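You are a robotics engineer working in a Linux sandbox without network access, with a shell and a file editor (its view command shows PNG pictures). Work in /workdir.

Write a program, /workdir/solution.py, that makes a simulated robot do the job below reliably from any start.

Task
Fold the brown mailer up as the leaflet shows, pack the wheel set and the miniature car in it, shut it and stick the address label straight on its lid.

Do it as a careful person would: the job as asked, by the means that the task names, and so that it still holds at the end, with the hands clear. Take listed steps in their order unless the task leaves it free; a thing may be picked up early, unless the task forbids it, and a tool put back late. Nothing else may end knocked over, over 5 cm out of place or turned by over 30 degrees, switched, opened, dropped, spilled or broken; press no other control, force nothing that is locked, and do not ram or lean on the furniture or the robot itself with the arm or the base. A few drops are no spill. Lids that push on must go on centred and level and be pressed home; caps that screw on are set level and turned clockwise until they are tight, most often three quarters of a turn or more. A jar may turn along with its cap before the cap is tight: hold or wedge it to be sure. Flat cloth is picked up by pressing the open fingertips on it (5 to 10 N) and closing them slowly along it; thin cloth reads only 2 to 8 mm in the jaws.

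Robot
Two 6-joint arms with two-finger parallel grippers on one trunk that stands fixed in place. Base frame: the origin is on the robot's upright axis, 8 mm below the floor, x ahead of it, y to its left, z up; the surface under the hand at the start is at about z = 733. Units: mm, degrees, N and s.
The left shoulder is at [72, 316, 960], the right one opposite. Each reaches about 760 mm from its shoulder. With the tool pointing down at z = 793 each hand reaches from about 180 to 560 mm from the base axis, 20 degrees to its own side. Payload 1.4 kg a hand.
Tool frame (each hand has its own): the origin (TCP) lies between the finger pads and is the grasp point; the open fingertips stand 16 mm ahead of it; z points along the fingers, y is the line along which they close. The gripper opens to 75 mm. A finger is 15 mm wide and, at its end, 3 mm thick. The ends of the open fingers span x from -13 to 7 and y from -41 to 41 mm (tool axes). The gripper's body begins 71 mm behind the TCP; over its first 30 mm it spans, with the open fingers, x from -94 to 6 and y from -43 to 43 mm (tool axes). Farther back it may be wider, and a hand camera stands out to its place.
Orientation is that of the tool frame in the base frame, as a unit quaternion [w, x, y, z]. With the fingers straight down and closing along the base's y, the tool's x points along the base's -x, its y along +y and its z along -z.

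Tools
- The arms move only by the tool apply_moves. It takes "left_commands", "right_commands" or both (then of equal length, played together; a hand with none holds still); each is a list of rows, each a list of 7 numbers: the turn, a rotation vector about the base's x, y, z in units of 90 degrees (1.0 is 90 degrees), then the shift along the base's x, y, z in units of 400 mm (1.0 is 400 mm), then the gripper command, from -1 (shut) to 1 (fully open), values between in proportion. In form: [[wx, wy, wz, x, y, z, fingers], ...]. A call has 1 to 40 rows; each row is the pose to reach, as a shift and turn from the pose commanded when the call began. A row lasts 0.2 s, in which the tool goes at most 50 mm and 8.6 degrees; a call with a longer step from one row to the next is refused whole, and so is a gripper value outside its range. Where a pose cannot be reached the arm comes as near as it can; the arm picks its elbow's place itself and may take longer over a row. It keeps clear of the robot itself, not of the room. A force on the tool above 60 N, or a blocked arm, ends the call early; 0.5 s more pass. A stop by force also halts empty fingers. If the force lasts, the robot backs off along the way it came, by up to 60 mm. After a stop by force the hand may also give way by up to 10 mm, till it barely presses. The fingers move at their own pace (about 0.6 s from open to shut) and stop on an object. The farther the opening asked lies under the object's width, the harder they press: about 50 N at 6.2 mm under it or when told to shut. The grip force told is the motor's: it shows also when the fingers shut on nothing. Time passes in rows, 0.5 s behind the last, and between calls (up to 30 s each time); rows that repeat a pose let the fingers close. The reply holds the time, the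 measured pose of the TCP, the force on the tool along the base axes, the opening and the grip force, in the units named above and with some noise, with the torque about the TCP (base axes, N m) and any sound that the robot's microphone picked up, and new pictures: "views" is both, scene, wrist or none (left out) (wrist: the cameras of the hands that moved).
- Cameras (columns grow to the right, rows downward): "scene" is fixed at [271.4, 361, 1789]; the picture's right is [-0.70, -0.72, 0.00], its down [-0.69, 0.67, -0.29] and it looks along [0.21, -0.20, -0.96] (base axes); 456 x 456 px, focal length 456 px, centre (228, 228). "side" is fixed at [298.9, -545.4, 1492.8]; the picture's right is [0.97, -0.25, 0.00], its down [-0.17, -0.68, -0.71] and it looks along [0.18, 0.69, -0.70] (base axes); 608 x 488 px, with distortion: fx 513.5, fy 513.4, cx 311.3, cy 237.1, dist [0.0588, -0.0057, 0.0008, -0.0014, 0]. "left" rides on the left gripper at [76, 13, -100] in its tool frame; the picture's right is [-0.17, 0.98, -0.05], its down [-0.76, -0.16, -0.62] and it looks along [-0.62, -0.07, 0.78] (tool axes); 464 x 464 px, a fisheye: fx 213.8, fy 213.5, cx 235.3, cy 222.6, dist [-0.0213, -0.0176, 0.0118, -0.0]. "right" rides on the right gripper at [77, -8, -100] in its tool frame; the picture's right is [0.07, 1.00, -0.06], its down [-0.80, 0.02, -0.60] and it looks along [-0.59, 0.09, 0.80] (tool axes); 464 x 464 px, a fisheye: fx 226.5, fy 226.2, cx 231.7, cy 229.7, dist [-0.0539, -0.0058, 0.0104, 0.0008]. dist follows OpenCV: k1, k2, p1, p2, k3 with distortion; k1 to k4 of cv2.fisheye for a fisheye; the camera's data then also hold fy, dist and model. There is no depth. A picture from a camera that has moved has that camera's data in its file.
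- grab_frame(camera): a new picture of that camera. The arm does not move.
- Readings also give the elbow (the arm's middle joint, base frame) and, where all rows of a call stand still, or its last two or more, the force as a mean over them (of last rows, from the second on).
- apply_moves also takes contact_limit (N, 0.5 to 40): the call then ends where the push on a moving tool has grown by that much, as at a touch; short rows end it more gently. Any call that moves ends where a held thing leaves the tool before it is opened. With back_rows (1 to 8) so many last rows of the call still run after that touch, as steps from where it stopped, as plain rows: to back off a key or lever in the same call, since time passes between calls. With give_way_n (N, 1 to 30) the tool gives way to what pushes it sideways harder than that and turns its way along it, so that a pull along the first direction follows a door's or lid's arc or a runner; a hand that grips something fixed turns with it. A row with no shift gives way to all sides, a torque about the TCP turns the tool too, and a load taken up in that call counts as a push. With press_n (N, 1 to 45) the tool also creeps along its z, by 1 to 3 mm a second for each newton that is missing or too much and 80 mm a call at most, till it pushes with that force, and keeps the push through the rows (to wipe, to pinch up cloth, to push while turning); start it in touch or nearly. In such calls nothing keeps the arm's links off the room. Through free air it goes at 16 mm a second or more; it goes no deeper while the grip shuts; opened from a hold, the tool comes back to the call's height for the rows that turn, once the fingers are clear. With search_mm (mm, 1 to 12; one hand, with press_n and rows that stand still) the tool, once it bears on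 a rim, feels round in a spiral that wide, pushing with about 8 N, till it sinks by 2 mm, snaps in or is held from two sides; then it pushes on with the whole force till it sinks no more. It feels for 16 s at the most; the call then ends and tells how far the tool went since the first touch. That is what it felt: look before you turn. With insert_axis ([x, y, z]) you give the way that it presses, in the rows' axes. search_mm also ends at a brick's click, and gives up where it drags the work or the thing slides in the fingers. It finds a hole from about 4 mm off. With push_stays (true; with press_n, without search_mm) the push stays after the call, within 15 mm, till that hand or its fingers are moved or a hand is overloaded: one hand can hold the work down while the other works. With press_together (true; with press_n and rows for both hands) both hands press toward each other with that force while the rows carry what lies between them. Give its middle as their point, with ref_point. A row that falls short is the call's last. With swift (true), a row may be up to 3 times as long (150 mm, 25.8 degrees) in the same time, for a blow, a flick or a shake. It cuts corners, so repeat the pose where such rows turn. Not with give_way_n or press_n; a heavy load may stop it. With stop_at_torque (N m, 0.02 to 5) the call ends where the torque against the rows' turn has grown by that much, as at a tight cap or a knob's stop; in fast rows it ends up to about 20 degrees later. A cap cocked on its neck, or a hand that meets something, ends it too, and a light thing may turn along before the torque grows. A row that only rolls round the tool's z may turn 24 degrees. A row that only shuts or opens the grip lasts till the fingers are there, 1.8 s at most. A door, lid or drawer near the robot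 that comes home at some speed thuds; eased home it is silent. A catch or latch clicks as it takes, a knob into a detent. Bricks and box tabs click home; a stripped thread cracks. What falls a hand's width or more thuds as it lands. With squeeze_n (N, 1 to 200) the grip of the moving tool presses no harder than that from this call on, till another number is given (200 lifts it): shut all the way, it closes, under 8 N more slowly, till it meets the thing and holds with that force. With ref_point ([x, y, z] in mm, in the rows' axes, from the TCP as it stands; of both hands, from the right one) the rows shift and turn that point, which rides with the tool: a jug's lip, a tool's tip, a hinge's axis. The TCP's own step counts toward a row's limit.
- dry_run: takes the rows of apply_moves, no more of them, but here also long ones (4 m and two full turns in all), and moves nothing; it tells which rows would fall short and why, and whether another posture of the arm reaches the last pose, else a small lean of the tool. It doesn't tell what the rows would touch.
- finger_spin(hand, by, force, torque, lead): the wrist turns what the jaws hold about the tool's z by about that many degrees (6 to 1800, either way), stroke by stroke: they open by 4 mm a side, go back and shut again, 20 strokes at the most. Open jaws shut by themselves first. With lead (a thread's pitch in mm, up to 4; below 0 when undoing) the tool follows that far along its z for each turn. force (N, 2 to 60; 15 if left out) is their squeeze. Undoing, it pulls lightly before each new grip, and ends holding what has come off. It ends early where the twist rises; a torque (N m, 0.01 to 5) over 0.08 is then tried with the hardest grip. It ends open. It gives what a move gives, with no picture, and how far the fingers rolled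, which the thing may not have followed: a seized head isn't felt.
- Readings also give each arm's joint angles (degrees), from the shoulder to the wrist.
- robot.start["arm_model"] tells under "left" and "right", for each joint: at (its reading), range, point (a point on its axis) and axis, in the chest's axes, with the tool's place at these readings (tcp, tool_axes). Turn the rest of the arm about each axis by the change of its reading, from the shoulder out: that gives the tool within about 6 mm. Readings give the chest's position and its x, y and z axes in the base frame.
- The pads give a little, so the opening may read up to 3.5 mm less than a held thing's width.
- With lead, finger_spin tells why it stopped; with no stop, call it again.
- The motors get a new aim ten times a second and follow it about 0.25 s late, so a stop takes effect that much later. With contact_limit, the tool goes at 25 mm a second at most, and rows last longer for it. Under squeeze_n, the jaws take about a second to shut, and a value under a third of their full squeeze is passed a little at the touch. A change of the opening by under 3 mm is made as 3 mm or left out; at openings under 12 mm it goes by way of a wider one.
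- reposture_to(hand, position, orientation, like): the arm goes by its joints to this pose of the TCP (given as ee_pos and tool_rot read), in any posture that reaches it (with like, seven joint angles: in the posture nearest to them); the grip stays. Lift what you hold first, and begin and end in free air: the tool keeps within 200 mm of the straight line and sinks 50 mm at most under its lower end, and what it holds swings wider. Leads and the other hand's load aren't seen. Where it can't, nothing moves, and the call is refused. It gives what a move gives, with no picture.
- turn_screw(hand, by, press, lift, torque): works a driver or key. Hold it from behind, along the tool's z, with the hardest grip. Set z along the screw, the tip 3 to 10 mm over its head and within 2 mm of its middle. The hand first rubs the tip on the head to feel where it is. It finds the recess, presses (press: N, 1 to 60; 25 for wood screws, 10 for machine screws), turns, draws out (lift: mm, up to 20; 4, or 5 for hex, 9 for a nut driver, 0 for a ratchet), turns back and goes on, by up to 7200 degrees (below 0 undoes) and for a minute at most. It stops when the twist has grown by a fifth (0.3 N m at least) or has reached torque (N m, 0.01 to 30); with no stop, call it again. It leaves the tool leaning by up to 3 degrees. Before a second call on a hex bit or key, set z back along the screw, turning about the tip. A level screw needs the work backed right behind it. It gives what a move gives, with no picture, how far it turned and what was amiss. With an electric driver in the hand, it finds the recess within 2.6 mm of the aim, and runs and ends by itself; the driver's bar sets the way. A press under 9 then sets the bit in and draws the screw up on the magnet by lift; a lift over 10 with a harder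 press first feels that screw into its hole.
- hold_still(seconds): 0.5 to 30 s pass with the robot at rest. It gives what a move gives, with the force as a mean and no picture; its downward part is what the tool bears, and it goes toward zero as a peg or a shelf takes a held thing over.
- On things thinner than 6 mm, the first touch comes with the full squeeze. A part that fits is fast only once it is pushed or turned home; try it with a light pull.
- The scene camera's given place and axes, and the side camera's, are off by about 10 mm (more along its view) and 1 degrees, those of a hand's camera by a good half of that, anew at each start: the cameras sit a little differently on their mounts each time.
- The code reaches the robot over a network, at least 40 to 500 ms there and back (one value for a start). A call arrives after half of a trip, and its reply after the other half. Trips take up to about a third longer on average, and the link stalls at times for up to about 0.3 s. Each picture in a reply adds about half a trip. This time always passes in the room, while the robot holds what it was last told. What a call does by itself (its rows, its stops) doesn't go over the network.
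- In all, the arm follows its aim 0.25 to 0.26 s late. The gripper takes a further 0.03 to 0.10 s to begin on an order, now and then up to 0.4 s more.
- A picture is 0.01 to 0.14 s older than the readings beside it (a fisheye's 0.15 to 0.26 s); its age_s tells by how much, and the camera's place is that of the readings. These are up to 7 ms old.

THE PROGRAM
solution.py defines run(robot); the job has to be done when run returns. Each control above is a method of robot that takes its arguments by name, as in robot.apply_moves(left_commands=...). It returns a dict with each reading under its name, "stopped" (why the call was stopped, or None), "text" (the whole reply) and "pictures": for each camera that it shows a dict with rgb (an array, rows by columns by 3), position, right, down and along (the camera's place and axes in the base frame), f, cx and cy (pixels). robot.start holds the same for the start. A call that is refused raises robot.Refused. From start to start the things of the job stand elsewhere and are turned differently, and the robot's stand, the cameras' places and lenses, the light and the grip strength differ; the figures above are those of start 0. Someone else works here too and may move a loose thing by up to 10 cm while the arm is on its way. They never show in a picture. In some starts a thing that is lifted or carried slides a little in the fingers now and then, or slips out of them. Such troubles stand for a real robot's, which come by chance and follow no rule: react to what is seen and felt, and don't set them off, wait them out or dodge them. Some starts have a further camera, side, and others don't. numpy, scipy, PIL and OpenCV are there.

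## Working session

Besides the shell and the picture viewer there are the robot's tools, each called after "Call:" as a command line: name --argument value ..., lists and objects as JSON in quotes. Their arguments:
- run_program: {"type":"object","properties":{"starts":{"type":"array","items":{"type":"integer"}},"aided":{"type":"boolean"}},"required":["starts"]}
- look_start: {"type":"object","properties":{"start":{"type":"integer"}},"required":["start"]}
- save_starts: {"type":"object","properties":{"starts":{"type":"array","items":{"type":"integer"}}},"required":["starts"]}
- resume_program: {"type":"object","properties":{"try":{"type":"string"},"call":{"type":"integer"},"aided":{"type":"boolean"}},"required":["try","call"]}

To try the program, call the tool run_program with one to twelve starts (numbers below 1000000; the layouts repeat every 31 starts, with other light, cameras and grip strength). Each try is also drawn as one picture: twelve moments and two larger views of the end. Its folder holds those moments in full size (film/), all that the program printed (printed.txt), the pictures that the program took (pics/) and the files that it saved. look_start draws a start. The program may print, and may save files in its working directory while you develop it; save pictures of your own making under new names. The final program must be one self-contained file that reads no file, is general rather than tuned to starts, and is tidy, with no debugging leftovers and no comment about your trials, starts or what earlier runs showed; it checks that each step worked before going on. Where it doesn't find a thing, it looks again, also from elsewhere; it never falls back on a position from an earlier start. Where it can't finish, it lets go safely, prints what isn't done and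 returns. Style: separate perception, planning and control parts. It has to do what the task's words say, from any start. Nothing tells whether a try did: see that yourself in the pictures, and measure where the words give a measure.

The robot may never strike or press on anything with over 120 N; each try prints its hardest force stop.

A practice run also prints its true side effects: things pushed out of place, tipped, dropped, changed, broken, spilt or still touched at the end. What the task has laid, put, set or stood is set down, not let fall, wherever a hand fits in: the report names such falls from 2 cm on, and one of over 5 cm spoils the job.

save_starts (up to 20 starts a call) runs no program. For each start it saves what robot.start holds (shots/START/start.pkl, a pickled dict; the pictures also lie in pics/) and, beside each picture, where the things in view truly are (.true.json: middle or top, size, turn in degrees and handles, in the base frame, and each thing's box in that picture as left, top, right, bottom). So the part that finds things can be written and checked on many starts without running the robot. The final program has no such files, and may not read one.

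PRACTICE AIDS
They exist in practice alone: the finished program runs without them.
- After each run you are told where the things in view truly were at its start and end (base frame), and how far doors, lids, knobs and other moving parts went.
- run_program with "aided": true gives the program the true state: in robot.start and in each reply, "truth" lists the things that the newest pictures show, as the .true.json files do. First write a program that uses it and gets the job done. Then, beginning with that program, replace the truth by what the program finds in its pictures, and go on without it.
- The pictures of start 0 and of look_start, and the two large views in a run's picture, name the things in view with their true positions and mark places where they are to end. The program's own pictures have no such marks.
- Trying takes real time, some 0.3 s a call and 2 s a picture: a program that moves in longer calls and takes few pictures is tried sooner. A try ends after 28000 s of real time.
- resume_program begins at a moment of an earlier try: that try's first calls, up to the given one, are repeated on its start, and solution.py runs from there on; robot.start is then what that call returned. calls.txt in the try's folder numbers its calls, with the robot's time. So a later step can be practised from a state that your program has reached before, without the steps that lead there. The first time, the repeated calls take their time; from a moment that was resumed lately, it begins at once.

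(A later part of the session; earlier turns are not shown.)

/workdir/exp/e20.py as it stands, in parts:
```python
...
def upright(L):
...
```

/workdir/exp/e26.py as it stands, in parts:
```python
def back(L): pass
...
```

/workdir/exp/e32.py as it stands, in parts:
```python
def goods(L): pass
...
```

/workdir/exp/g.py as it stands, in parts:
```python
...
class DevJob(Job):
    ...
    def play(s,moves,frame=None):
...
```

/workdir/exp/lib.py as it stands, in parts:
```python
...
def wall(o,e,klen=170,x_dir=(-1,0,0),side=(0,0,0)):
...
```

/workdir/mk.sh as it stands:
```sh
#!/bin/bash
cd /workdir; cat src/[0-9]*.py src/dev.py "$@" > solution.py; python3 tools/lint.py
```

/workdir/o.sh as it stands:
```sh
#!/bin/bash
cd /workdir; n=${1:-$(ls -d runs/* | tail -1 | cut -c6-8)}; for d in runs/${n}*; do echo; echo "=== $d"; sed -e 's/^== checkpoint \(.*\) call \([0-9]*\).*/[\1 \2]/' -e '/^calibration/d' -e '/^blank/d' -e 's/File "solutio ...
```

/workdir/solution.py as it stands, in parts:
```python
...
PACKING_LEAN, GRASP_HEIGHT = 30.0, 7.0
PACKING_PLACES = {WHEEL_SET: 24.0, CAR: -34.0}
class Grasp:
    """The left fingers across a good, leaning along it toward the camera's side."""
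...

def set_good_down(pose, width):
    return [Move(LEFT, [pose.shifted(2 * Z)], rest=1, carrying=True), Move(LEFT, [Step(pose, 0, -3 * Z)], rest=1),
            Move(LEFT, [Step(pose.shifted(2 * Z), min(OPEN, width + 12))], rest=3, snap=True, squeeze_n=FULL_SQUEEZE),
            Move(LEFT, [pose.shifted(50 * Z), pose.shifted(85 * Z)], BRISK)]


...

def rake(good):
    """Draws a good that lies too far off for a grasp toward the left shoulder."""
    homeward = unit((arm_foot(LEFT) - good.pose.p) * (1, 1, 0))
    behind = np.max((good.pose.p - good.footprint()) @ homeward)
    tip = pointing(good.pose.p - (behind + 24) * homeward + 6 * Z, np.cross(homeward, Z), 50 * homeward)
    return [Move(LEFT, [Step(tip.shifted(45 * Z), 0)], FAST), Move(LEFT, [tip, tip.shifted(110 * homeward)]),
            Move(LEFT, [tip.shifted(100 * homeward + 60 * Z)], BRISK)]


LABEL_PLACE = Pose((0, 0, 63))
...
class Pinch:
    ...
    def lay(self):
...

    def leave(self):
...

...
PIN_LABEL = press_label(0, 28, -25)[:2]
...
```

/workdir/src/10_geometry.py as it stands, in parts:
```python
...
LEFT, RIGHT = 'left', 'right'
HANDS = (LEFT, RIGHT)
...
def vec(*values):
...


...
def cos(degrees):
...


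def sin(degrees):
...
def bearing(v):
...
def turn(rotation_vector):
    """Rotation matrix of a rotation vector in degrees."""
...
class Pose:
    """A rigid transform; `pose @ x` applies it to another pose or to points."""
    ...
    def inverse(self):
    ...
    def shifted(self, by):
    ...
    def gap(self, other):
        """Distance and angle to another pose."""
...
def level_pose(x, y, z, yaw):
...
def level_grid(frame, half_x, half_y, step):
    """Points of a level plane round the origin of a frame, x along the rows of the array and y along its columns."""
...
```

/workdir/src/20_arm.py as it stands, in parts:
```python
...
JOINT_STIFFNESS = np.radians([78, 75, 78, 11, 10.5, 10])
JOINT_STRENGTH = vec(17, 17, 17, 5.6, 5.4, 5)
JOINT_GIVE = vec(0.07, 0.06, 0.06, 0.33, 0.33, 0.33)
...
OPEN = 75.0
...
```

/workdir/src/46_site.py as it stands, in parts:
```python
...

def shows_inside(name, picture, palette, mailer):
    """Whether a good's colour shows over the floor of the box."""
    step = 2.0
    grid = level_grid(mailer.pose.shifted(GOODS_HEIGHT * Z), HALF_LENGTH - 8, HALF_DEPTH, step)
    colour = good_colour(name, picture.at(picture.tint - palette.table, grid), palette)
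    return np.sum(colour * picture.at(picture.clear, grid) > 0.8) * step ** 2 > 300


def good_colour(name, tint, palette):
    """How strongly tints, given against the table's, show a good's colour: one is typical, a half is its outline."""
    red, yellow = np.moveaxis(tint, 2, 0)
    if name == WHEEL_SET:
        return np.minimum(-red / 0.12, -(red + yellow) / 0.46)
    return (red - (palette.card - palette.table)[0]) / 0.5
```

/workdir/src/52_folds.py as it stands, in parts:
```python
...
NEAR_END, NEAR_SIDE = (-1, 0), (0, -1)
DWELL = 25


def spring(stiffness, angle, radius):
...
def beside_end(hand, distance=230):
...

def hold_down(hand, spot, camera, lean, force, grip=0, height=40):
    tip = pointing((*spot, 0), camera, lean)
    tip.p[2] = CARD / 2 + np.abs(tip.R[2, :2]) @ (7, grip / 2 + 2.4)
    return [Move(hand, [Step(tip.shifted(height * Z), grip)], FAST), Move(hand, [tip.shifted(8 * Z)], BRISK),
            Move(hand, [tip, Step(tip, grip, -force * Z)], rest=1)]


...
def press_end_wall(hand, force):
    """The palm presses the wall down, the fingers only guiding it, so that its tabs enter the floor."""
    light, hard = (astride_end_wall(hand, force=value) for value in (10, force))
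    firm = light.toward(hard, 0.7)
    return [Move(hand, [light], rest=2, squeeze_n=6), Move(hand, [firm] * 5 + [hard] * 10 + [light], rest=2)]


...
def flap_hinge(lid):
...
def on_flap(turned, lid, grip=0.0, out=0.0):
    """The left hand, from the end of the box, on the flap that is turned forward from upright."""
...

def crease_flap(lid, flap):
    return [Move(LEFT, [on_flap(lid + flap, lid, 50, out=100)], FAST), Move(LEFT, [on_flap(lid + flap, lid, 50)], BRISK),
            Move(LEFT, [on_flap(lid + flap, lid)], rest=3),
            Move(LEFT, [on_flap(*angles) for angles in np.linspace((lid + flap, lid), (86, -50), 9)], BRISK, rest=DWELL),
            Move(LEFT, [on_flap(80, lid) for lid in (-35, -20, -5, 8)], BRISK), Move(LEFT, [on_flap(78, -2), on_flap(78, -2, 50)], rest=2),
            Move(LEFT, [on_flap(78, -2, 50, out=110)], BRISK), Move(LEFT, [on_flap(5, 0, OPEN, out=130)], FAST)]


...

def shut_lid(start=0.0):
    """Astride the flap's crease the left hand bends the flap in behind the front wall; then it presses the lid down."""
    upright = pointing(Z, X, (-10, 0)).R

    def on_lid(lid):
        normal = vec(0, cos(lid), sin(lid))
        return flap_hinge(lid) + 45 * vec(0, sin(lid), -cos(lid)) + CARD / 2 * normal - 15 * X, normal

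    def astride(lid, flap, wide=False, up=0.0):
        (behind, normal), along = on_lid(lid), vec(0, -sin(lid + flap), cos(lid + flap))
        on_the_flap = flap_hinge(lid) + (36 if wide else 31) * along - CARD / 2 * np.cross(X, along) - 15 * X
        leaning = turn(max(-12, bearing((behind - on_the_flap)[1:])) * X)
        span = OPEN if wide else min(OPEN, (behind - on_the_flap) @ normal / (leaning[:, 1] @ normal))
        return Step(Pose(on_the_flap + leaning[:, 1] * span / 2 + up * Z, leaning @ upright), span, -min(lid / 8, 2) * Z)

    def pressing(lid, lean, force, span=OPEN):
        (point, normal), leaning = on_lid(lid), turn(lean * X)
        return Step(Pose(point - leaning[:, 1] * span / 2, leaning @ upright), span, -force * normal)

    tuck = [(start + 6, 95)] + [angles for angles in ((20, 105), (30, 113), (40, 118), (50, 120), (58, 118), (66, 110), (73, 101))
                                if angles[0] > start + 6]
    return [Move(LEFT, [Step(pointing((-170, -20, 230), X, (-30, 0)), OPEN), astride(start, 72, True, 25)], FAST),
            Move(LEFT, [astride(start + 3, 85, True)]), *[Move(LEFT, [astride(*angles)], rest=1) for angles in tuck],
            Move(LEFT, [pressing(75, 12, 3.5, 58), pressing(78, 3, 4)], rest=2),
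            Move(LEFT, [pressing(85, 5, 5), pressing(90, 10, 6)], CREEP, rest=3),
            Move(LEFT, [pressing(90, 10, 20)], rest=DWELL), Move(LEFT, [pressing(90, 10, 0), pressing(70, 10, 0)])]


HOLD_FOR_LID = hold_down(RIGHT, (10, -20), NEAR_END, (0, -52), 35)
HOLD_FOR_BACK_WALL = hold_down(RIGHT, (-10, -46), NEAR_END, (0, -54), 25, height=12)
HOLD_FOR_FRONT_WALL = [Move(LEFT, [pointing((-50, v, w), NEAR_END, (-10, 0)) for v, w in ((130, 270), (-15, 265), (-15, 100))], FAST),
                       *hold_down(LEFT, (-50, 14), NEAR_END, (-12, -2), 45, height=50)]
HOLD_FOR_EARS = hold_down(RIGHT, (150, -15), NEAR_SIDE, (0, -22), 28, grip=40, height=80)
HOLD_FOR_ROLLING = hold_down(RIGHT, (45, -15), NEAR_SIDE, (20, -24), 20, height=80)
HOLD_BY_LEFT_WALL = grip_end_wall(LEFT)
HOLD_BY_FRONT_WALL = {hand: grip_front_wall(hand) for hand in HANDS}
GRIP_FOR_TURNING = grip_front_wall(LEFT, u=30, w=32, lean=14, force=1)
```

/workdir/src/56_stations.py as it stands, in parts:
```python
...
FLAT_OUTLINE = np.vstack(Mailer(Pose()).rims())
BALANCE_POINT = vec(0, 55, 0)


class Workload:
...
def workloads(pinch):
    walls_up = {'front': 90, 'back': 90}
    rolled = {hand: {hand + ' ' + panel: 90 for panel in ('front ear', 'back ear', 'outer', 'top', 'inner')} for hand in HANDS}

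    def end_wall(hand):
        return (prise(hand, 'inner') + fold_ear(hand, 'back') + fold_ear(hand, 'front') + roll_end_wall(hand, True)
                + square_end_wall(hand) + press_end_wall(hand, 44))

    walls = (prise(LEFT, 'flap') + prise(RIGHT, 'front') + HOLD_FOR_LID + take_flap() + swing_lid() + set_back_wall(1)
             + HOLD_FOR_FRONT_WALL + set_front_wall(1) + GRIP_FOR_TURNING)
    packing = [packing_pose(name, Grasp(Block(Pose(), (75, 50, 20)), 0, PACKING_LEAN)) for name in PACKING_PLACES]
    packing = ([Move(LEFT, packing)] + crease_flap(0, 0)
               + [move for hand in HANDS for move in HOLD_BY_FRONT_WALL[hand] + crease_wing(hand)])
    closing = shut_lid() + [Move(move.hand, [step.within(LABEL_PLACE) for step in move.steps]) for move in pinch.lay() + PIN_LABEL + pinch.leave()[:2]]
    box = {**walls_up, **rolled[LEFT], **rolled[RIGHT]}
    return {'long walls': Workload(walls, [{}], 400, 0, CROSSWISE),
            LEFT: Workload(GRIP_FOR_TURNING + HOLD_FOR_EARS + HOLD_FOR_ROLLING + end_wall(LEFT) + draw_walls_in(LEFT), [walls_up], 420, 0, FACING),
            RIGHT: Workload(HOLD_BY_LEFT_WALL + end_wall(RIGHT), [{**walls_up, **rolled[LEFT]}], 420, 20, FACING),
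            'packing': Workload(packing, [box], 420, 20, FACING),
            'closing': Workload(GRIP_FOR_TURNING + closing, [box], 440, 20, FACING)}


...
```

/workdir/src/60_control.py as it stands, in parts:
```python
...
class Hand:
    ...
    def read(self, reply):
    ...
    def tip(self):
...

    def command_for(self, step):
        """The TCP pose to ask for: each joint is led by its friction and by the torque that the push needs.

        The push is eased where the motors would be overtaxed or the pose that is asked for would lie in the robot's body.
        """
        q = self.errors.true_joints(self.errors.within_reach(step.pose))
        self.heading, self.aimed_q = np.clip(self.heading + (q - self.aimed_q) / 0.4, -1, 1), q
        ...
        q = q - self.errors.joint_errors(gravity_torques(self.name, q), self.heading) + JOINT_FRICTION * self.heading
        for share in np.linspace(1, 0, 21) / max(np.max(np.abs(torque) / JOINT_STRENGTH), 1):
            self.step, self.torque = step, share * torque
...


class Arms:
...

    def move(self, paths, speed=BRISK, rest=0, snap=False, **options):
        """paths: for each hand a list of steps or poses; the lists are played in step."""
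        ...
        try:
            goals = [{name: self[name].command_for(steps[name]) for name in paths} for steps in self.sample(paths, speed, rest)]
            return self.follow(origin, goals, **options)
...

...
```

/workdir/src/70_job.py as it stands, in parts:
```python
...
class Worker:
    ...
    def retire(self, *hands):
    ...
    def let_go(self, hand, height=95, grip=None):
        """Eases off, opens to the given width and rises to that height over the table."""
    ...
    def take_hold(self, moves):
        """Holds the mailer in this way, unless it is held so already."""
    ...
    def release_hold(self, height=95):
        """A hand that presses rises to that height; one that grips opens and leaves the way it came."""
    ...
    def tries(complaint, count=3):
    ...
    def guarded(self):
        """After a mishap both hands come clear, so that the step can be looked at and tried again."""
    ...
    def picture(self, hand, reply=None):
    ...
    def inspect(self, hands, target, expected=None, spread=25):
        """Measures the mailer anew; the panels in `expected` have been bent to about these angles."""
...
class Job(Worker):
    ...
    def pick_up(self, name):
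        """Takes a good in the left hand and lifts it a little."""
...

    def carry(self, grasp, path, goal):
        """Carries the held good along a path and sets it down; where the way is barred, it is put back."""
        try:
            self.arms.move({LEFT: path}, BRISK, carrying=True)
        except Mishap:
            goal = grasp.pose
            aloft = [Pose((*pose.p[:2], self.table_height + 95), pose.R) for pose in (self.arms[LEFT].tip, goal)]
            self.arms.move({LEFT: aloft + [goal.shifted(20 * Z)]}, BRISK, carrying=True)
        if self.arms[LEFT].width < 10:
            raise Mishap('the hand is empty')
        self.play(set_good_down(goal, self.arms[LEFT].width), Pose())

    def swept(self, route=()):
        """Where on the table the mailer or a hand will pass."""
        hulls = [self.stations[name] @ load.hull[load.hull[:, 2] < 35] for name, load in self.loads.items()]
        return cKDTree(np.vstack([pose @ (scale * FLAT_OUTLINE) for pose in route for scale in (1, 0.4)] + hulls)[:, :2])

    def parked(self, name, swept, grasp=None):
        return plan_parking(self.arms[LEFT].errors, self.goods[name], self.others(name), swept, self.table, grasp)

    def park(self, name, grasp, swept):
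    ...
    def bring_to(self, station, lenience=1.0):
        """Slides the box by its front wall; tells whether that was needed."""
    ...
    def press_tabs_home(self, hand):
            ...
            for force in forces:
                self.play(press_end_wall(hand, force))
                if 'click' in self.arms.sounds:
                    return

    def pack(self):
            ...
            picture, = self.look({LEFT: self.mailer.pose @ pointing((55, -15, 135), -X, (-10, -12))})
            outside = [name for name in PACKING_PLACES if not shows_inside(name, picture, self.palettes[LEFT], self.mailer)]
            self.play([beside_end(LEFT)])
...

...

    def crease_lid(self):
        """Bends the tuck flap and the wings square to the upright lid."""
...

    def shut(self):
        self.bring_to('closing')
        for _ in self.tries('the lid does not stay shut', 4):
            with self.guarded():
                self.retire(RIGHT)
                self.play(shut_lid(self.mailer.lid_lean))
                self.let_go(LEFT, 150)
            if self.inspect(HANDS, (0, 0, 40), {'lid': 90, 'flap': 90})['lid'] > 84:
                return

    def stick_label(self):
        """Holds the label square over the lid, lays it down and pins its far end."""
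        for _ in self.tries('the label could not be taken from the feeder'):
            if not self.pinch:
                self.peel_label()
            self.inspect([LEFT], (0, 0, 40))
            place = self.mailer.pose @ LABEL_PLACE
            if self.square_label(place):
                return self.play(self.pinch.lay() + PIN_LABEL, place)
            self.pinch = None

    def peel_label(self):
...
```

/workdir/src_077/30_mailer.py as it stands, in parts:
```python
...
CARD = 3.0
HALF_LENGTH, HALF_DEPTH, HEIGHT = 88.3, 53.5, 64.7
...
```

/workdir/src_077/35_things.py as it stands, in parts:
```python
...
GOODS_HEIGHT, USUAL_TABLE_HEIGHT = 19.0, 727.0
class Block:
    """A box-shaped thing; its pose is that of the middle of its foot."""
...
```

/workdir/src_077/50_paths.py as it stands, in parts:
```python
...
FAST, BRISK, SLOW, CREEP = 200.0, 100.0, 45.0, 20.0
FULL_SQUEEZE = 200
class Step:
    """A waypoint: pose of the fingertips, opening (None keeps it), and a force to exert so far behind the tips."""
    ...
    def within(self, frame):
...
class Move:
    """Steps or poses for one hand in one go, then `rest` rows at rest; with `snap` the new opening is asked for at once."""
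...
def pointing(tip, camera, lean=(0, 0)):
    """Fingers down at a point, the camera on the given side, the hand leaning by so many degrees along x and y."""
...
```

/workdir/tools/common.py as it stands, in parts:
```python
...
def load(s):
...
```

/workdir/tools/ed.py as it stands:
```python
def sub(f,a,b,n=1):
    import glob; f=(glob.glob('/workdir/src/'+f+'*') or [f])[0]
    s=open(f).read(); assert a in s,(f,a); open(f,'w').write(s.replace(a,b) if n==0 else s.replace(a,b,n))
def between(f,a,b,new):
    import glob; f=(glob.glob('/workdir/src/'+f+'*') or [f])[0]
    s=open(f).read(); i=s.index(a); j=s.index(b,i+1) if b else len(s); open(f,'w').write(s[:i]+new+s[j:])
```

```bash
cd /workdir; python3 tools/tc.py 079_start47 382 440 | cut -c1-170
```

```text
382  L[-150   14  206] F[1 1 0] w0 R[153   4 206] F[1 2 1] w0 box [435, 1, 727] -88 t0 flap=73 lbe=90 lO=90 lT=81 lI=99 lW=94 rO=90 rT=89 rI=90 rW=94
383  R[ 497 -216  247] F[ 0 -2  0] w0 B=90 F=91 lfe=90
384  L[-230  -40  151] F[ 0 -2 -1] w0
385  L[-36 -64  79] F[2 3 0] w40 rfe=90
386  L[-32 -53  32] F[ 1  2 -1] w40 rI=90
387  L[-32 -51  32] F[-1  0 -2] w2 [436,
388  L[-32 -51  32] F[ 0  0 -2] w2
389  L[-32 -50  32] F[ 0  0 -2] w2 [446, 157, -80 lid=-1
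390  L[-34 -50  32] F[0 0 0] w40
391  L[-93 -99 101] F[-1 -1  0] w40 flap=73
392  L[-110  -39  207] F[0 1 1] w0 R[ 81 -75 208] F[-1  0 -1] w0 rT=89 rI=90 rW=94
393  R[ 609 -322  249] F[3 0 1] w0 B=90 F=91 lbe=90
394  L[-15  57 200] F[2 6 2] w75 rbe=90 rT=89
395  L[-15  49 163] F[-1 -3  0] w75 158, F=91 flap=88
396  L[-15  24 162] F[-1 -3 -1] w34 [454, -82 B=91 lid=7 flap=89
397  L[-15   7 145] F[ 0 -3 -2] w37 [453, -81 lid=19 flap=97
398  L[-14   0 134] F[ 0 -1 -3] w41 [452, lid=27 flap=101
399  L[-14  -4 119] F[ 1  0 -3] w44 [450, 156, lid=33 flap=113 lfe=90
400  L[-15 -10 107] F[ 0  1 -2] w42 [448, 155, lid=43 flap=119
401  L[-15 -16  98] F[ 0  0 -5] w42 [450, 154, lid=51 flap=117
402  L[-15 -22  88] F[ 0  0 -4] w46 lid=60 flap=112
403  L[-15 -26  77] F[-1 -1 -2] w50 [451, F=90 lid=68 flap=105 lbe=90
404  L[-16 -41  71] F[ 0  0 -3] w75 [442, 158, -80 lid=82 flap=97
405  L[-15 -41  56] F[ 0 -1 -6] w75 [440, 159, F=89 lid=91 flap=88
406  L[-18 -46  51] F[  0   1 -19] w75 [441, lid=92
407  L[-14 -34  78] F[-1  0  1] w75 [442, 158, lid=81 flap=97 rT=89
408  L[-14 -34  78] F[-1  0  0] w75
409  L[-16 -34 148] F[0 0 1] w75
410  L[-105  -46  214] F[-1  1  0] w0 R[ 84 -83 214] F[-1  1  1] w0 rfe=90 rI=90
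411  L[-167   12  186] F[-1  3  1] w0 R[152 -15 187] F[-1  2  0] w0 lbe=90 rbe=90 rO=90
412  R[ 612 -319  248] F[1 1 1] w0 B=91 F=89 lid=81 flap=97 lfe=90
413  L[-22 -44  77] F[-1  0 -2] w75
414  L[-20 -37  52] F[ 0  1 -2] w75 [447, 156, -82 lid=82 flap=96
415  L[-20 -33  51] F[ 0 -1 -1] w55 [446, 154, -80 lid=87 flap=92
416  L[-24 -45  67] F[ 1  1 -1] w75 [435, 157, -79 lid=88
417  L[-22 -45  57] F[ 1  0 -5] w75 [440, 155, -80 lid=92 flap=88
418  L[-27 -50  51] F[  0   2 -19] w75
419  L[-19 -38  79] F[-1  0  1] w75 [442, lid=86 flap=93
420  L[-19 -38  79] F[ 0 -1  0] w75
421  L[-19 -37 149] F[-1 -1  2] w75 rT=89
422  L[-110  -50  214] F[0 1 1] w0 R[ 80 -83 213] F[0 0 0] w0 rfe=90 rI=90
423  L[-171    9  185] F[-1  3  0] w0 R[150 -19 186] F[0 3 0] w0 lbe=90 rbe=90 rO=90
424  L[-379 -140  250] F[0 0 1] w0 B=91 F=89 lid=86 flap=93
425  R[ 495 -126  276] F[ 0 -1  0] w0 lbe=90 lfe=90 lO=90 lI=99 lW=94
426  R[ 520 -110  166] F[0 2 0] w0
427  R[ 516 -162  124] F[-1 -1  1] w24
428  R[ 518 -171   89] F[0 0 0] w24
429  R[ 513 -153   73] F[ 1  1 -1] w24
430  R[ 515 -154   81] F[ 0 -1  1] w0
431  R[ 515 -158  131] F[-1 -1  1] w0
432  R[ 514 -158  171] F[1 0 1] w0
433  L[-105  -42  217] F[1 1 0] w0 B=91 F=89 lid=86 flap=93
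434  R[ -2 -18 124] F[-2  1  0] w0 rfe=90 rO=90 rT=89 rI=90 rW=94
436  L[ -1  80 163] F[1 2 1] w0
437  R[ -7 -18 125] F[-1  1 -1] w0 lI=99
439  L[  1  83 167] F[0 1 0] w0
440  R[ -3 -25  78] F[ 0  0 -1] w0 [441, 154, lfe=90
```

```bash
cd /workdir && cp -r src src_079 && cat > /tmp/e1.py <<'EOF'
exec(open('/workdir/tools/ed.py').read())
# 1 strength
sub('20_','JOINT_STRENGTH = vec(17, 17, 17, 5.6, 5.4, 5)','LASTING_STRENGTH, BRIEF_STRENGTH = vec(15, 15, 15, 5.6, 5.4, 5), vec(18, 18, 18, 5.6, 5.4, 5)')
sub('60_','def command_for(self, step):','def command_for(self, step, strength=LASTING_STRENGTH):')
sub('60_','np.abs(torque) / JOINT_STRENGTH','np.abs(torque) / strength')
sub('60_','def move(self, paths, speed=BRISK, rest=0, snap=False, **options):','def move(self, paths, speed=BRISK, rest=0, snap=False, strength=LASTING_STRENGTH, **options):')
sub('60_','self[name].command_for(steps[name]) for name','self[name].command_for(steps[name], strength) for name')
sub('52_','[firm] * 5 + [hard] * 10 + [light], rest=2)','[firm] * 5 + [hard] * 10 + [light], rest=2, strength=BRIEF_STRENGTH)')
# 5 second press
sub('70_','''                self.play(press_end_wall(hand, force))
                if 'click' in self.arms.sounds:
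                    return
''','''                self.play(press_end_wall(hand, force))
            if 'click' in self.arms.sounds:
                return
''')
# 4 carrying
between('54_','def set_good_down','def rake','''def lower_good(path, goal):
    return [Move(LEFT, path, BRISK, carrying=True), Move(LEFT, [goal.shifted(2 * Z)], rest=1, carrying=True),
            Move(LEFT, [Step(goal, 0, -3 * Z)], rest=1)]


def leave_good(pose, width):
    return [Move(LEFT, [Step(pose.shifted(2 * Z), min(OPEN, width + 12))], rest=3, snap=True, squeeze_n=FULL_SQUEEZE),
            Move(LEFT, [pose.shifted(50 * Z), pose.shifted(85 * Z)], BRISK)]


def packing_pose(u, grasp):
    return level_pose(u, 1.3 * (grasp.lean - PACKING_LEAN) - 4, CARD, -90) @ grasp.hold


def way_into_box(start, inside):
    """In the box's frame: from before the box over its front wall, from elsewhere round its left end and over the end wall."""
    u, v, _ = start.p
    if u > -170 and v < 0:
        out, over = [(u, v, 100)], [(u / 2, -80, 100)]
    else:
        out, over = [(min(u, -230), v, 40)] if v > 0 else [], [(-210, -10, 60), (-160, -15, 92)]
    over += [(inside.p[0], -15, 92), inside.p + 45 * Z]
    return [start.shifted(33 * Z), *[Pose(point, start.R) for point in out], *[Pose(point, inside.R) for point in over]]


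''')
sub('56_','packing = [packing_pose(name, Grasp(Block(Pose(), (75, 50, 20)), 0, PACKING_LEAN)) for name in PACKING_PLACES]','packing = [packing_pose(u, Grasp(Block(Pose(), (75, 50, 20)), 0, PACKING_LEAN)) for u in PACKING_PLACES.values()]')
sub('56_','BALANCE_POINT = vec(0, 55, 0)\n','BALANCE_POINT = vec(0, 55, 0)\nBEHIND_THE_LID = level_grid(Pose((0, 150, 0)), 110, 100, 20).reshape(-1, 3)\n')
between('70_','    def carry(self','    def parked','''    def carry(self, grasp, path, goal):
        """Carries the held good along a path and sets it down; where the way is barred, it is put back."""
        hand = self.arms[LEFT]
        try:
            self.play(lower_good(path, goal), Pose())
        except Mishap:
            if hand.width < 10:
                raise
            passed, goal = path[:np.argmin([hand.tip.gap(pose)[0] for pose in path])], grasp.pose
            aloft = Pose((*hand.tip.p[:2], self.table_height + 100), hand.tip.R)
            self.play(lower_good([aloft, *passed[::-1], goal.shifted(20 * Z)], goal), Pose())
        self.play(leave_good(goal, hand.width), Pose())

    def swept(self, route=()):
        """Where on the table the mailer or a hand will pass, or a good would be out of reach behind the lid."""
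        hulls = [self.stations[name] @ load.hull[load.hull[:, 2] < 35] for name, load in self.loads.items()]
        hulls += [pose @ (scale * FLAT_OUTLINE) for pose in route for scale in (1, 0.4)]
        return cKDTree(np.vstack(hulls + [self.stations['packing'] @ BEHIND_THE_LID])[:, :2])

''')
between('70_',"            outside = [name for name in PACKING_PLACES if not shows_inside",'    def crease_lid','''            seen = {name: find_inside(name, picture, self.palettes[LEFT], self.mailer) for name in PACKING_PLACES}
            outside = [name for name, u in seen.items() if u is None]
            self.play([beside_end(LEFT)])
            if not outside:
                return
            self.goods = {name: self.goods[name] for name in outside if name in self.goods}
            usual = PACKING_PLACES[outside[0]]
            self.pack_good(outside[0], -usual if any(u and u * usual > 0 for u in seen.values()) else usual)

    def pack_good(self, name, u):
        grasp, box = self.pick_up(name), self.mailer.pose
        if grasp.lean < PACKING_LEAN:
            return self.park(name, grasp, self.swept())
        inside = packing_pose(u, grasp)
        with self.guarded():
            self.carry(grasp, [box @ pose for pose in way_into_box(box.inverse() @ grasp.pose, inside)], box @ inside)

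''')
between('46_','def shows_inside','def good_colour','''def find_inside(name, picture, palette, mailer):
    """Where along the box a good's colour shows over its floor, or None."""
    step = 2.0
    grid = level_grid(Pose(GOODS_HEIGHT * Z), HALF_LENGTH - 8, HALF_DEPTH, step)
    colour = good_colour(name, picture.at(picture.tint - palette.table, mailer.pose @ grid), palette)
    shown = grid[colour * picture.at(picture.clear, mailer.pose @ grid) > 0.8]
    return shown[:, 0].mean() if len(shown) * step ** 2 > 300 else None


''')
# 2, 3 lid
sub('52_','np.linspace((lid + flap, lid), (86, -50), 9)','np.linspace((turned, lid), (80, -38), 9)')
sub('52_','''def crease_flap(lid, flap):
    return [Move(LEFT, [on_flap(lid + flap, lid, 50, out=100)], FAST), Move(LEFT, [on_flap(lid + flap, lid, 50)], BRISK),
            Move(LEFT, [on_flap(lid + flap, lid)], rest=3),''','''def crease_flap(lid, flap):
    """Leaves the lid upright. The flap is bent no more than needed, since its spring holds the lid shut."""
    turned = min(lid + flap, 86)
    return [Move(LEFT, [on_flap(turned, lid, 50, out=100)], FAST), Move(LEFT, [on_flap(turned, lid, 50)], BRISK),
            Move(LEFT, [on_flap(turned, lid)], rest=3),''')
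sub('52_','for lid in (-35, -20, -5, 8)]','for lid in (-20, -5, 8)]')
between('52_','def shut_lid','HOLD_FOR_LID =','''def on_lid(lid):
    """A point on the outside of the lid, and its normal."""
    normal = vec(0, cos(lid), sin(lid))
    return flap_hinge(lid) + 45 * vec(0, sin(lid), -cos(lid)) + CARD / 2 * normal - 15 * X, normal


def tuck_flap_in(start=0.0):
    """Astride the flap's crease the left hand lowers the lid and bends the flap in behind the front wall."""
    def astride(lid, flap, wide=False, up=0.0):
        (behind, normal), along = on_lid(lid), vec(0, -sin(lid + flap), cos(lid + flap))
        on_the_flap = flap_hinge(lid) + (36 if wide else 31) * along - CARD / 2 * np.cross(X, along) - 15 * X
        leaning = turn(max(-12, bearing((behind - on_the_flap)[1:])) * X)
        span = OPEN if wide else min(OPEN, (behind - on_the_flap) @ normal / (leaning[:, 1] @ normal))
        return Step(Pose(on_the_flap + leaning[:, 1] * span / 2 + up * Z, leaning @ OVER_LID), span, -min(lid / 8, 2) * Z)

    bend = [astride(start + 6, 95)] + [astride(lid, flap) for lid, flap in ((20, 105), (30, 113)) if lid > start + 6]
    return [Move(LEFT, [Step(pointing((-170, -20, 230), X, (-30, 0)), OPEN), astride(start, 72, True, 25)], FAST),
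            Move(LEFT, [astride(start + 3, 85, True)]), *[Move(LEFT, [step], rest=1) for step in bend],
            Move(LEFT, [astride(*angles) for angles in TUCK])]


def press_lid():
    def at(lid, lean, force, span=OPEN):
        (point, normal), leaning = on_lid(lid), turn(lean * X)
        return Step(Pose(point - leaning[:, 1] * span / 2, leaning @ OVER_LID), span, -force * normal)

    return [Move(LEFT, [at(75, 12, 3.5, 58), at(78, 3, 4)], rest=2), Move(LEFT, [at(85, 5, 5), at(90, 10, 6)], CREEP, rest=3),
            Move(LEFT, [at(90, 10, 20)], rest=4 * DWELL), Move(LEFT, [at(90, 10, 0), at(80, 10, 0)], CREEP)]


TUCK = ((40, 123), (50, 127), (58, 125), (66, 115), (73, 103))
''')
sub('52_','DWELL = 25\n','DWELL = 25\nOVER_LID = pointing(Z, X, (-10, 0)).R\n')
sub('56_','closing = shut_lid() + [Move(move.hand, [step.within(LABEL_PLACE) for step in move.steps]) for move in pinch.lay() + PIN_LABEL + pinch.leave()[:2]]',
 '''closing = tuck_flap_in() + press_lid() + [Move(move.hand, [step.within(LABEL_PLACE) for step in move.steps])
                                              for move in pinch.lay() + PIN_LABEL + pinch.leave()[:2]]''')
between('70_','    def shut(self','    def stick_label','''    def shut(self):
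        """A lid that is ajar is pressed down again; one that has sprung half open is raised and tucked in anew."""
        for attempt in self.tries('the lid does not stay shut', 5):
            with self.guarded():
                self.retire(RIGHT)
                if 25 < self.mailer.lid_lean < 70:
                    self.play([beside_end(LEFT)] + crease_flap(self.mailer.lid_lean, self.mailer.angles['flap']))
                    self.crease_lid()
                if self.mailer.lid_lean < 70:
                    if self.bring_to('closing'):
                        self.retire(RIGHT)
                    self.play(tuck_flap_in(self.mailer.lid_lean))
                else:
                    self.play([Move(LEFT, [Step(Pose((-15, -35, 130), OVER_LID), 58)], FAST)])
                self.play(press_lid())
                self.let_go(LEFT, 150)
            self.inspect(HANDS, (0, 0, 40), {'lid': 90, 'flap': 90})
            if self.mailer.lid_lean > 87 - 3 * attempt:
                return

''')
EOF
python3 /tmp/e1.py && sed -i "s/^VERBOSE=.*/VERBOSE='crease_lid shut'.split()/; s/^LAST=.*/LAST='shut'/" exp/g.py && ./mk.sh exp/g.py
```

```text
(no output)
```

Call:
resume_program --try "079_start47" --call 274 --aided true

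```text
start 47: the program ran to its end; ended at 1104 s after 141 calls; force stops 0; side effects: none; picture: runs/080_start47/film.png
truly, at the start (base frame, mm): brown mailer middle [341.0, -96.0, 727.0], turned -107.0 degrees; wheel set middle [421.0, 283.0, 734.0], turned -32.0 degrees; brown mailer inside top [345.0, -97.0, 728.0], turned -107.0 degrees; miniature car middle [472.0, 126.0, 736.0], turned -130.0 degrees; address label middle [402.0, -372.0, 800.0], turned -72.0 degrees; brown mailer right back ear middle [390.0, -224.0, 727.0], turned to 0.0 degrees (shut 90.0, open 0.0); brown mailer right outer wall middle [306.0, -211.0, 727.0], turned to -0.0 degrees (shut 90.0, open 0.0); brown mailer right wall top middle [296.0, -244.0, 727.0], turned to 0.0 degrees (shut 90.0, open 0.0); label feeder middle [443.0, -358.0, 763.0], turned -72.0 degrees; brown mailer right inner wall middle [286.0, -277.0, 727.0], turned to 0.0 degrees (shut 90.0, open 0.0); brown mailer right lid wing middle [473.0, -240.0, 727.0], turned to 0.0 degrees (shut 90.0, open 0.0); brown mailer left front ear middle [292.0, 32.0, 727.0], turned to -0.0 degrees (shut 90.0, open 0.0); brown mailer back wall middle [422.0, -120.0, 727.0], turned to -0.0 degrees (shut 90.0, open 0.0); brown mailer right front ear middle [230.0, -176.0, 727.0], turned to -0.0 degrees (shut 90.0, open 0.0); brown mailer lid middle [502.0, -144.0, 727.0], turned to -0.0 degrees (shut 90.0, open 0.0); brown mailer left outer wall middle [375.0, 19.0, 727.0], turned to -0.0 degrees (shut 90.0, open 0.0)
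truly, at the end (base frame, mm): brown mailer middle [416.0, 268.0, 727.0], turned -77.0 degrees; wheel set middle [428.0, 241.0, 737.0], turned 8.0 degrees; brown mailer inside top [420.0, 269.0, 728.0], turned -77.0 degrees; miniature car middle [419.0, 308.0, 739.0], turned -175.0 degrees; address label middle [402.0, -372.0, 800.0], turned -72.0 degrees; brown mailer tuck flap middle [370.0, 258.0, 865.0], turned to 41.9 degrees (shut 90.0, open 0.0); brown mailer lid middle [433.0, 272.0, 827.0], turned to 44.5 degrees (shut 90.0, open 0.0); brown mailer right lid wing middle [434.0, 195.0, 811.0], turned to 92.8 degrees (shut 90.0, open 0.0); brown mailer left lid wing middle [400.0, 342.0, 811.0], turned to 95.0 degrees (shut 90.0, open 0.0); brown mailer right wall top middle [435.0, 185.0, 790.0], turned to 89.1 degrees (shut 90.0, open 0.0); brown mailer front wall middle [364.0, 256.0, 758.0], turned to 90.6 degrees (shut 90.0, open 0.0); brown mailer left wall top middle [397.0, 351.0, 790.0], turned to 80.5 degrees (shut 90.0, open 0.0); brown mailer right front ear middle [406.0, 179.0, 757.0], turned to 89.5 degrees (shut 90.0, open 0.0); brown mailer left front ear middle [368.0, 345.0, 757.0], turned to 89.5 degrees (shut 90.0, open 0.0); brown mailer right inner wall middle [434.0, 189.0, 759.0], turned to 90.3 degrees (shut 90.0, open 0.0); brown mailer right outer wall middle [436.0, 182.0, 758.0], turned to 89.6 degrees (shut 90.0, open 0.0)
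truly, parts that move: brown mailer right back ear turns from 90 (shut) to 0 (open) degrees: 0 at the start, -51.5 to 169.9 on the way, 89.5 at the end; brown mailer right outer wall turns from 90 (shut) to 0 (open) degrees: -0 at the start, -0.1 to 90.6 on the way, 89.6 at the end; brown mailer right wall top turns from 90 (shut) to 0 (open) degrees: 0 at the start, 0 to 98.2 on the way, 89.1 at the end; brown mailer right inner wall turns from 90 (shut) to 0 (open) degrees: 0 at the start, -0.2 to 110.1 on the way, 90.3 at the end; brown mailer right lid wing turns from 90 (shut) to 0 (open) degrees: 0 at the start, -1.4 to 159.7 on the way, 92.8 at the end; brown mailer left front ear turns from 90 (shut) to 0 (open) degrees: -0 at the start, -28.2 to 172 on the way, 89.5 at the end; brown mailer back wall turns from 90 (shut) to 0 (open) degrees: -0 at the start, -0 to 153 on the way, 90.1 at the end; brown mailer right front ear turns from 90 (shut) to 0 (open) degrees: -0 at the start, -28.2 to 171.9 on the way, 89.5 at the end
```

```bash
cd /workdir && ./o.sh 080
```

```text
=== runs/080_start47
resumed roll_right_wall 079_start47 0.20
 #284 l[ -90 -100 102] e[ 0 0 -1] F[-2 -2 0] w40 moved[ 83 -18 -1] t0
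 #285 fit 0.79 [ 2 -2 1] flap=-6(-16)
 #287 fit 0.81 [-1 0 -1] flap=-5(-16)
 #290 wheel [669. 289.] 180 [87. 51.] err [-3.8 -0.3] 0
 #300 fit 0.79 [-1 -1 -1] flap=-5(-16)
 #303 minia [ 281. -152.] 117 [78. 30.] err [ 1. -2.9] 1
 #313 fit 0.79 [-1 -1 -1] flap=-4(-16)
[pack 315]
 #317 fit 0.80 [ 2 -1 0] flap=-11(-16)
 #326 l[-35 66 199] e[-2 -1 -2] F[ 1 0 -1] w2 flap=-13
 #328 l[-35 86 152] e[ 1 -3 7] F[ 2 4 -3] w2 B=85 lid=-21 lW=-3 flap=107 moved[ 1 6 -2] t0
 #329 l[-35 8 173] e[-1 1 -3] F[ 1 -2 0] w2 B=91 lid=8 lW=-1 flap=70
 #330 l[-35 26 175] e[-2 1 -1] F[-1 0 1] w50 lid=2 flap=62
 #341 r[ 45 -54 36] e[ 1 -1 1] F[-1 1 -1] w2 moved[-1 -3 0] t0
 #345 l[-81 44 123] e[-6 7 -1] F[ 3 -4 2] w62 lid=4 lW=82
 #346 l[-38 48 123] e[-1 0 -1] F[ 1 1 -1] w15 lid=-1 lW=164
 #347 l[-81 44 123] e[-2 -1 -1] F[-1 3 -2] w63 lW=96
 #352 fit 0.82 [ 1 -1 0] rbe=80(90)
 #361 r[ 81 44 123] e[ 0 -1 -3] F[-1 3 -1] w63 rW=90 lid=2
 #362 r[ 38 48 123] e[ 2 0 -1] F[-1 2 -1] w17 rW=160 lid=-0
 #363 r[ 81 44 123] e[-1 -1 0] F[0 3 0] w63 rW=93
[crease_lid 368]
 #374 l[-30 -54 32] e[-2 -1 0] F[ 1 2 -3] w2 moved[ 0 -4 0] t0
 #378 l[ -90 -100 102] e[ 0 -1 -1] F[-2 -2 0] w40 moved[-152 18 8] t0
 #379 fit 0.82 [ 1 -1 0] rfe=81(90)
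 #382 l[-15 48 163] e[-1 -4 1] F[ 0 1 -1] w75 flap=84
 #383 l[-15 28 160] e[0 2 1] F[-1 -2 -2] w34 lid=8 flap=88 moved[ 0 7 -2] t0
 #384 l[-15 10 142] e[-1 4 7] F[ 1 -1 -5] w38 lid=18 flap=92
 #385 l[-15 2 126] e[-1 1 7] F[ 0 -2 -3] w41 lid=30 flap=94
 #386 l[-15 -26 74] e[-1 1 0] F[ 0 -1 -2] w51 lid=75 flap=71 moved[1 9 0] t0
 #387 l[-15 -41 76] e[-5 -5 -6] F[ 0 1 -2] w75 lid=84 flap=62 moved[-3 -9 0] t0
 #388 l[-15 -42 60] e[-1 3 2] F[ 1 0 -7] w75 lid=86 flap=49 moved[4 7 0] t0
 #391 l[-15 -42 60] e[-2 3 -1] F[ 1 2 -20] w75 flap=36
 #392 l[-15 -41 70] e[1 4 2] F[0 1 1] w75 lid=79 flap=49
 #396 fit 0.85 [1 2 0] lid=52(79) flap=57(52)
 #398 l[-230 -40 150] e[-1 1 0] F[ 1 -3 -1] w0 lid=54
 #400 l[-35 -63 127] e[-2 2 3] F[ 0 1 -2] w50 lid=50 moved[8 5 2] t0
 #401 l[-35 -63 127] e[0 1 5] F[ 0 1 -2] w2 lid=61 flap=22 moved[-10 13 0] t7
 #403 l[-35 86 152] e[0 0 3] F[0 1 0] w2 lid=36 flap=44 moved[ 12 121 5] t1
 #404 l[-35 8 173] e[ 0 -1 -6] F[ 0 -2 3] w2 flap=46 moved[-10 -87 0] t3
 #405 l[-35 26 175] e[ 0 0 -2] F[0 0 0] w50 moved[ 4 17 -1] t0
 #406 l[-145 -50 191] e[ 0 2 -4] F[-1 -2 2] w50 lid=34 flap=42 moved[-103 -76 -6] t3
 #407 l[-165 43 291] e[ 0 -1 -3] F[ 2 -1 -1] w75 lid=44 moved[-27 -9 4] t0
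 #409 fit 0.37 [-111 11 2] lid=34(44) flap=56(42)
 #411 fit 0.36 [-133 36 -31] lid=28(44) flap=54(42)
 #413 fit 0.37 [-142 35 -24] flap=56(42) rfe=81(90)
 #415 fit 0.32 [-199 -102 -29] flap=58(42)
crease_lid | inspect | tries | <run_path>.Failure: the mailer could not be made out
```

```bash
cd /workdir && cat > /tmp/e2.py <<'EOF'
exec(open('/workdir/tools/ed.py').read())
between('52_','def tuck_flap_in','HOLD_FOR_LID =','''def tuck_flap_in(start=0.0):
    """Astride the flap's crease the left hand bends the flap down; then it lowers the lid till the flap is behind the front wall."""
    def astride(lid, flap, slack=0.0, force=0.0, up=0.0):
        (behind, normal), along = on_lid(lid), vec(0, -sin(lid + flap), cos(lid + flap))
        on_the_flap = flap_hinge(lid) + 42 * along - CARD / 2 * np.cross(X, along) - 15 * X
        leaning = turn(max(-12, bearing((behind - on_the_flap)[1:])) * X)
        span = min(OPEN, (behind - on_the_flap) @ normal / (leaning[:, 1] @ normal) + slack)
        return Step(Pose(on_the_flap + leaning[:, 1] * span / 2 + up * Z, leaning @ OVER_LID), span, force * np.cross(normal, X))

    return [Move(LEFT, [Step(pointing((-170, -20, 230), X, (-30, 0)), OPEN), astride(start, 72, 20, up=25)], FAST),
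            Move(LEFT, [astride(start + 3, 85, 18, 1.5), astride(12, 105, 12, 3), astride(20, 121, 6, 3.5)]),
            Move(LEFT, [astride(20, 121, 0, 3), astride(35, 121, 0, 2.5), astride(50, 121, 0, 2), astride(64, 119, 0, 1.5)])]


def press_lid():
    def at(lid, lean, force, span=OPEN):
        (point, normal), leaning = on_lid(lid), turn(lean * X)
        return Step(Pose(point - leaning[:, 1] * span / 2, leaning @ OVER_LID), span, -force * normal)

    return [Move(LEFT, [at(69, 20, 2.5, 48), at(75, 12, 3.5, 56), at(78, 3, 4)], rest=2),
            Move(LEFT, [at(85, 5, 5), at(90, 10, 6)], CREEP, rest=3), Move(LEFT, [at(90, 10, 20)], rest=DWELL),
            Move(LEFT, [at(90, 10, 0), at(80, 10, 0)], CREEP)]


''')
sub('52_','(80, -38), 9)','(82, -42), 9)')
sub('52_','''grip=0, height=40):
    tip = pointing((*spot, 0), camera, lean)
    tip.p[2] = CARD / 2 + np.abs''','''grip=0, height=40, level=0.0):
    tip = pointing((*spot, level), camera, lean)
    tip.p[2] += CARD / 2 + np.abs''')
sub('52_','HOLD_BY_LEFT_WALL =','HOLD_BY_RIGHT_RIM = hold_down(RIGHT, (86, -25), NEAR_SIDE, (45, -10), 14, level=HEIGHT - CARD)\nHOLD_BY_LEFT_WALL =')
sub('70_','''                    self.play([beside_end(LEFT)] + crease_flap(self.mailer.lid_lean, self.mailer.angles['flap']))
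                    self.crease_lid()
''','''                    self.raise_lid()
''')
sub('70_','''    def stick_label''','''    def raise_lid(self):
        self.play([beside_end(hand) for hand in HANDS])
        self.take_hold(HOLD_BY_RIGHT_RIM)
        self.play(crease_flap(self.mailer.lid_lean, self.mailer.angles['flap']))
        self.release_hold(130)
        self.crease_lid()
        self.retire(RIGHT)

    def stick_label''')
EOF
python3 /tmp/e2.py && cat > exp/split.py <<'EOF'
_tuck=tuck_flap_in
def tuck_flap_in(start=0.0):
    m=_tuck(start); return m[:2]+[Move(LEFT,m[2].steps[:3]),Move(LEFT,m[2].steps[3:])]
EOF
sed -i "s/^VERBOSE=.*/VERBOSE='shut'.split()/" exp/g.py; ./mk.sh exp/g.py exp/split.py
```

```text
(no output)
```

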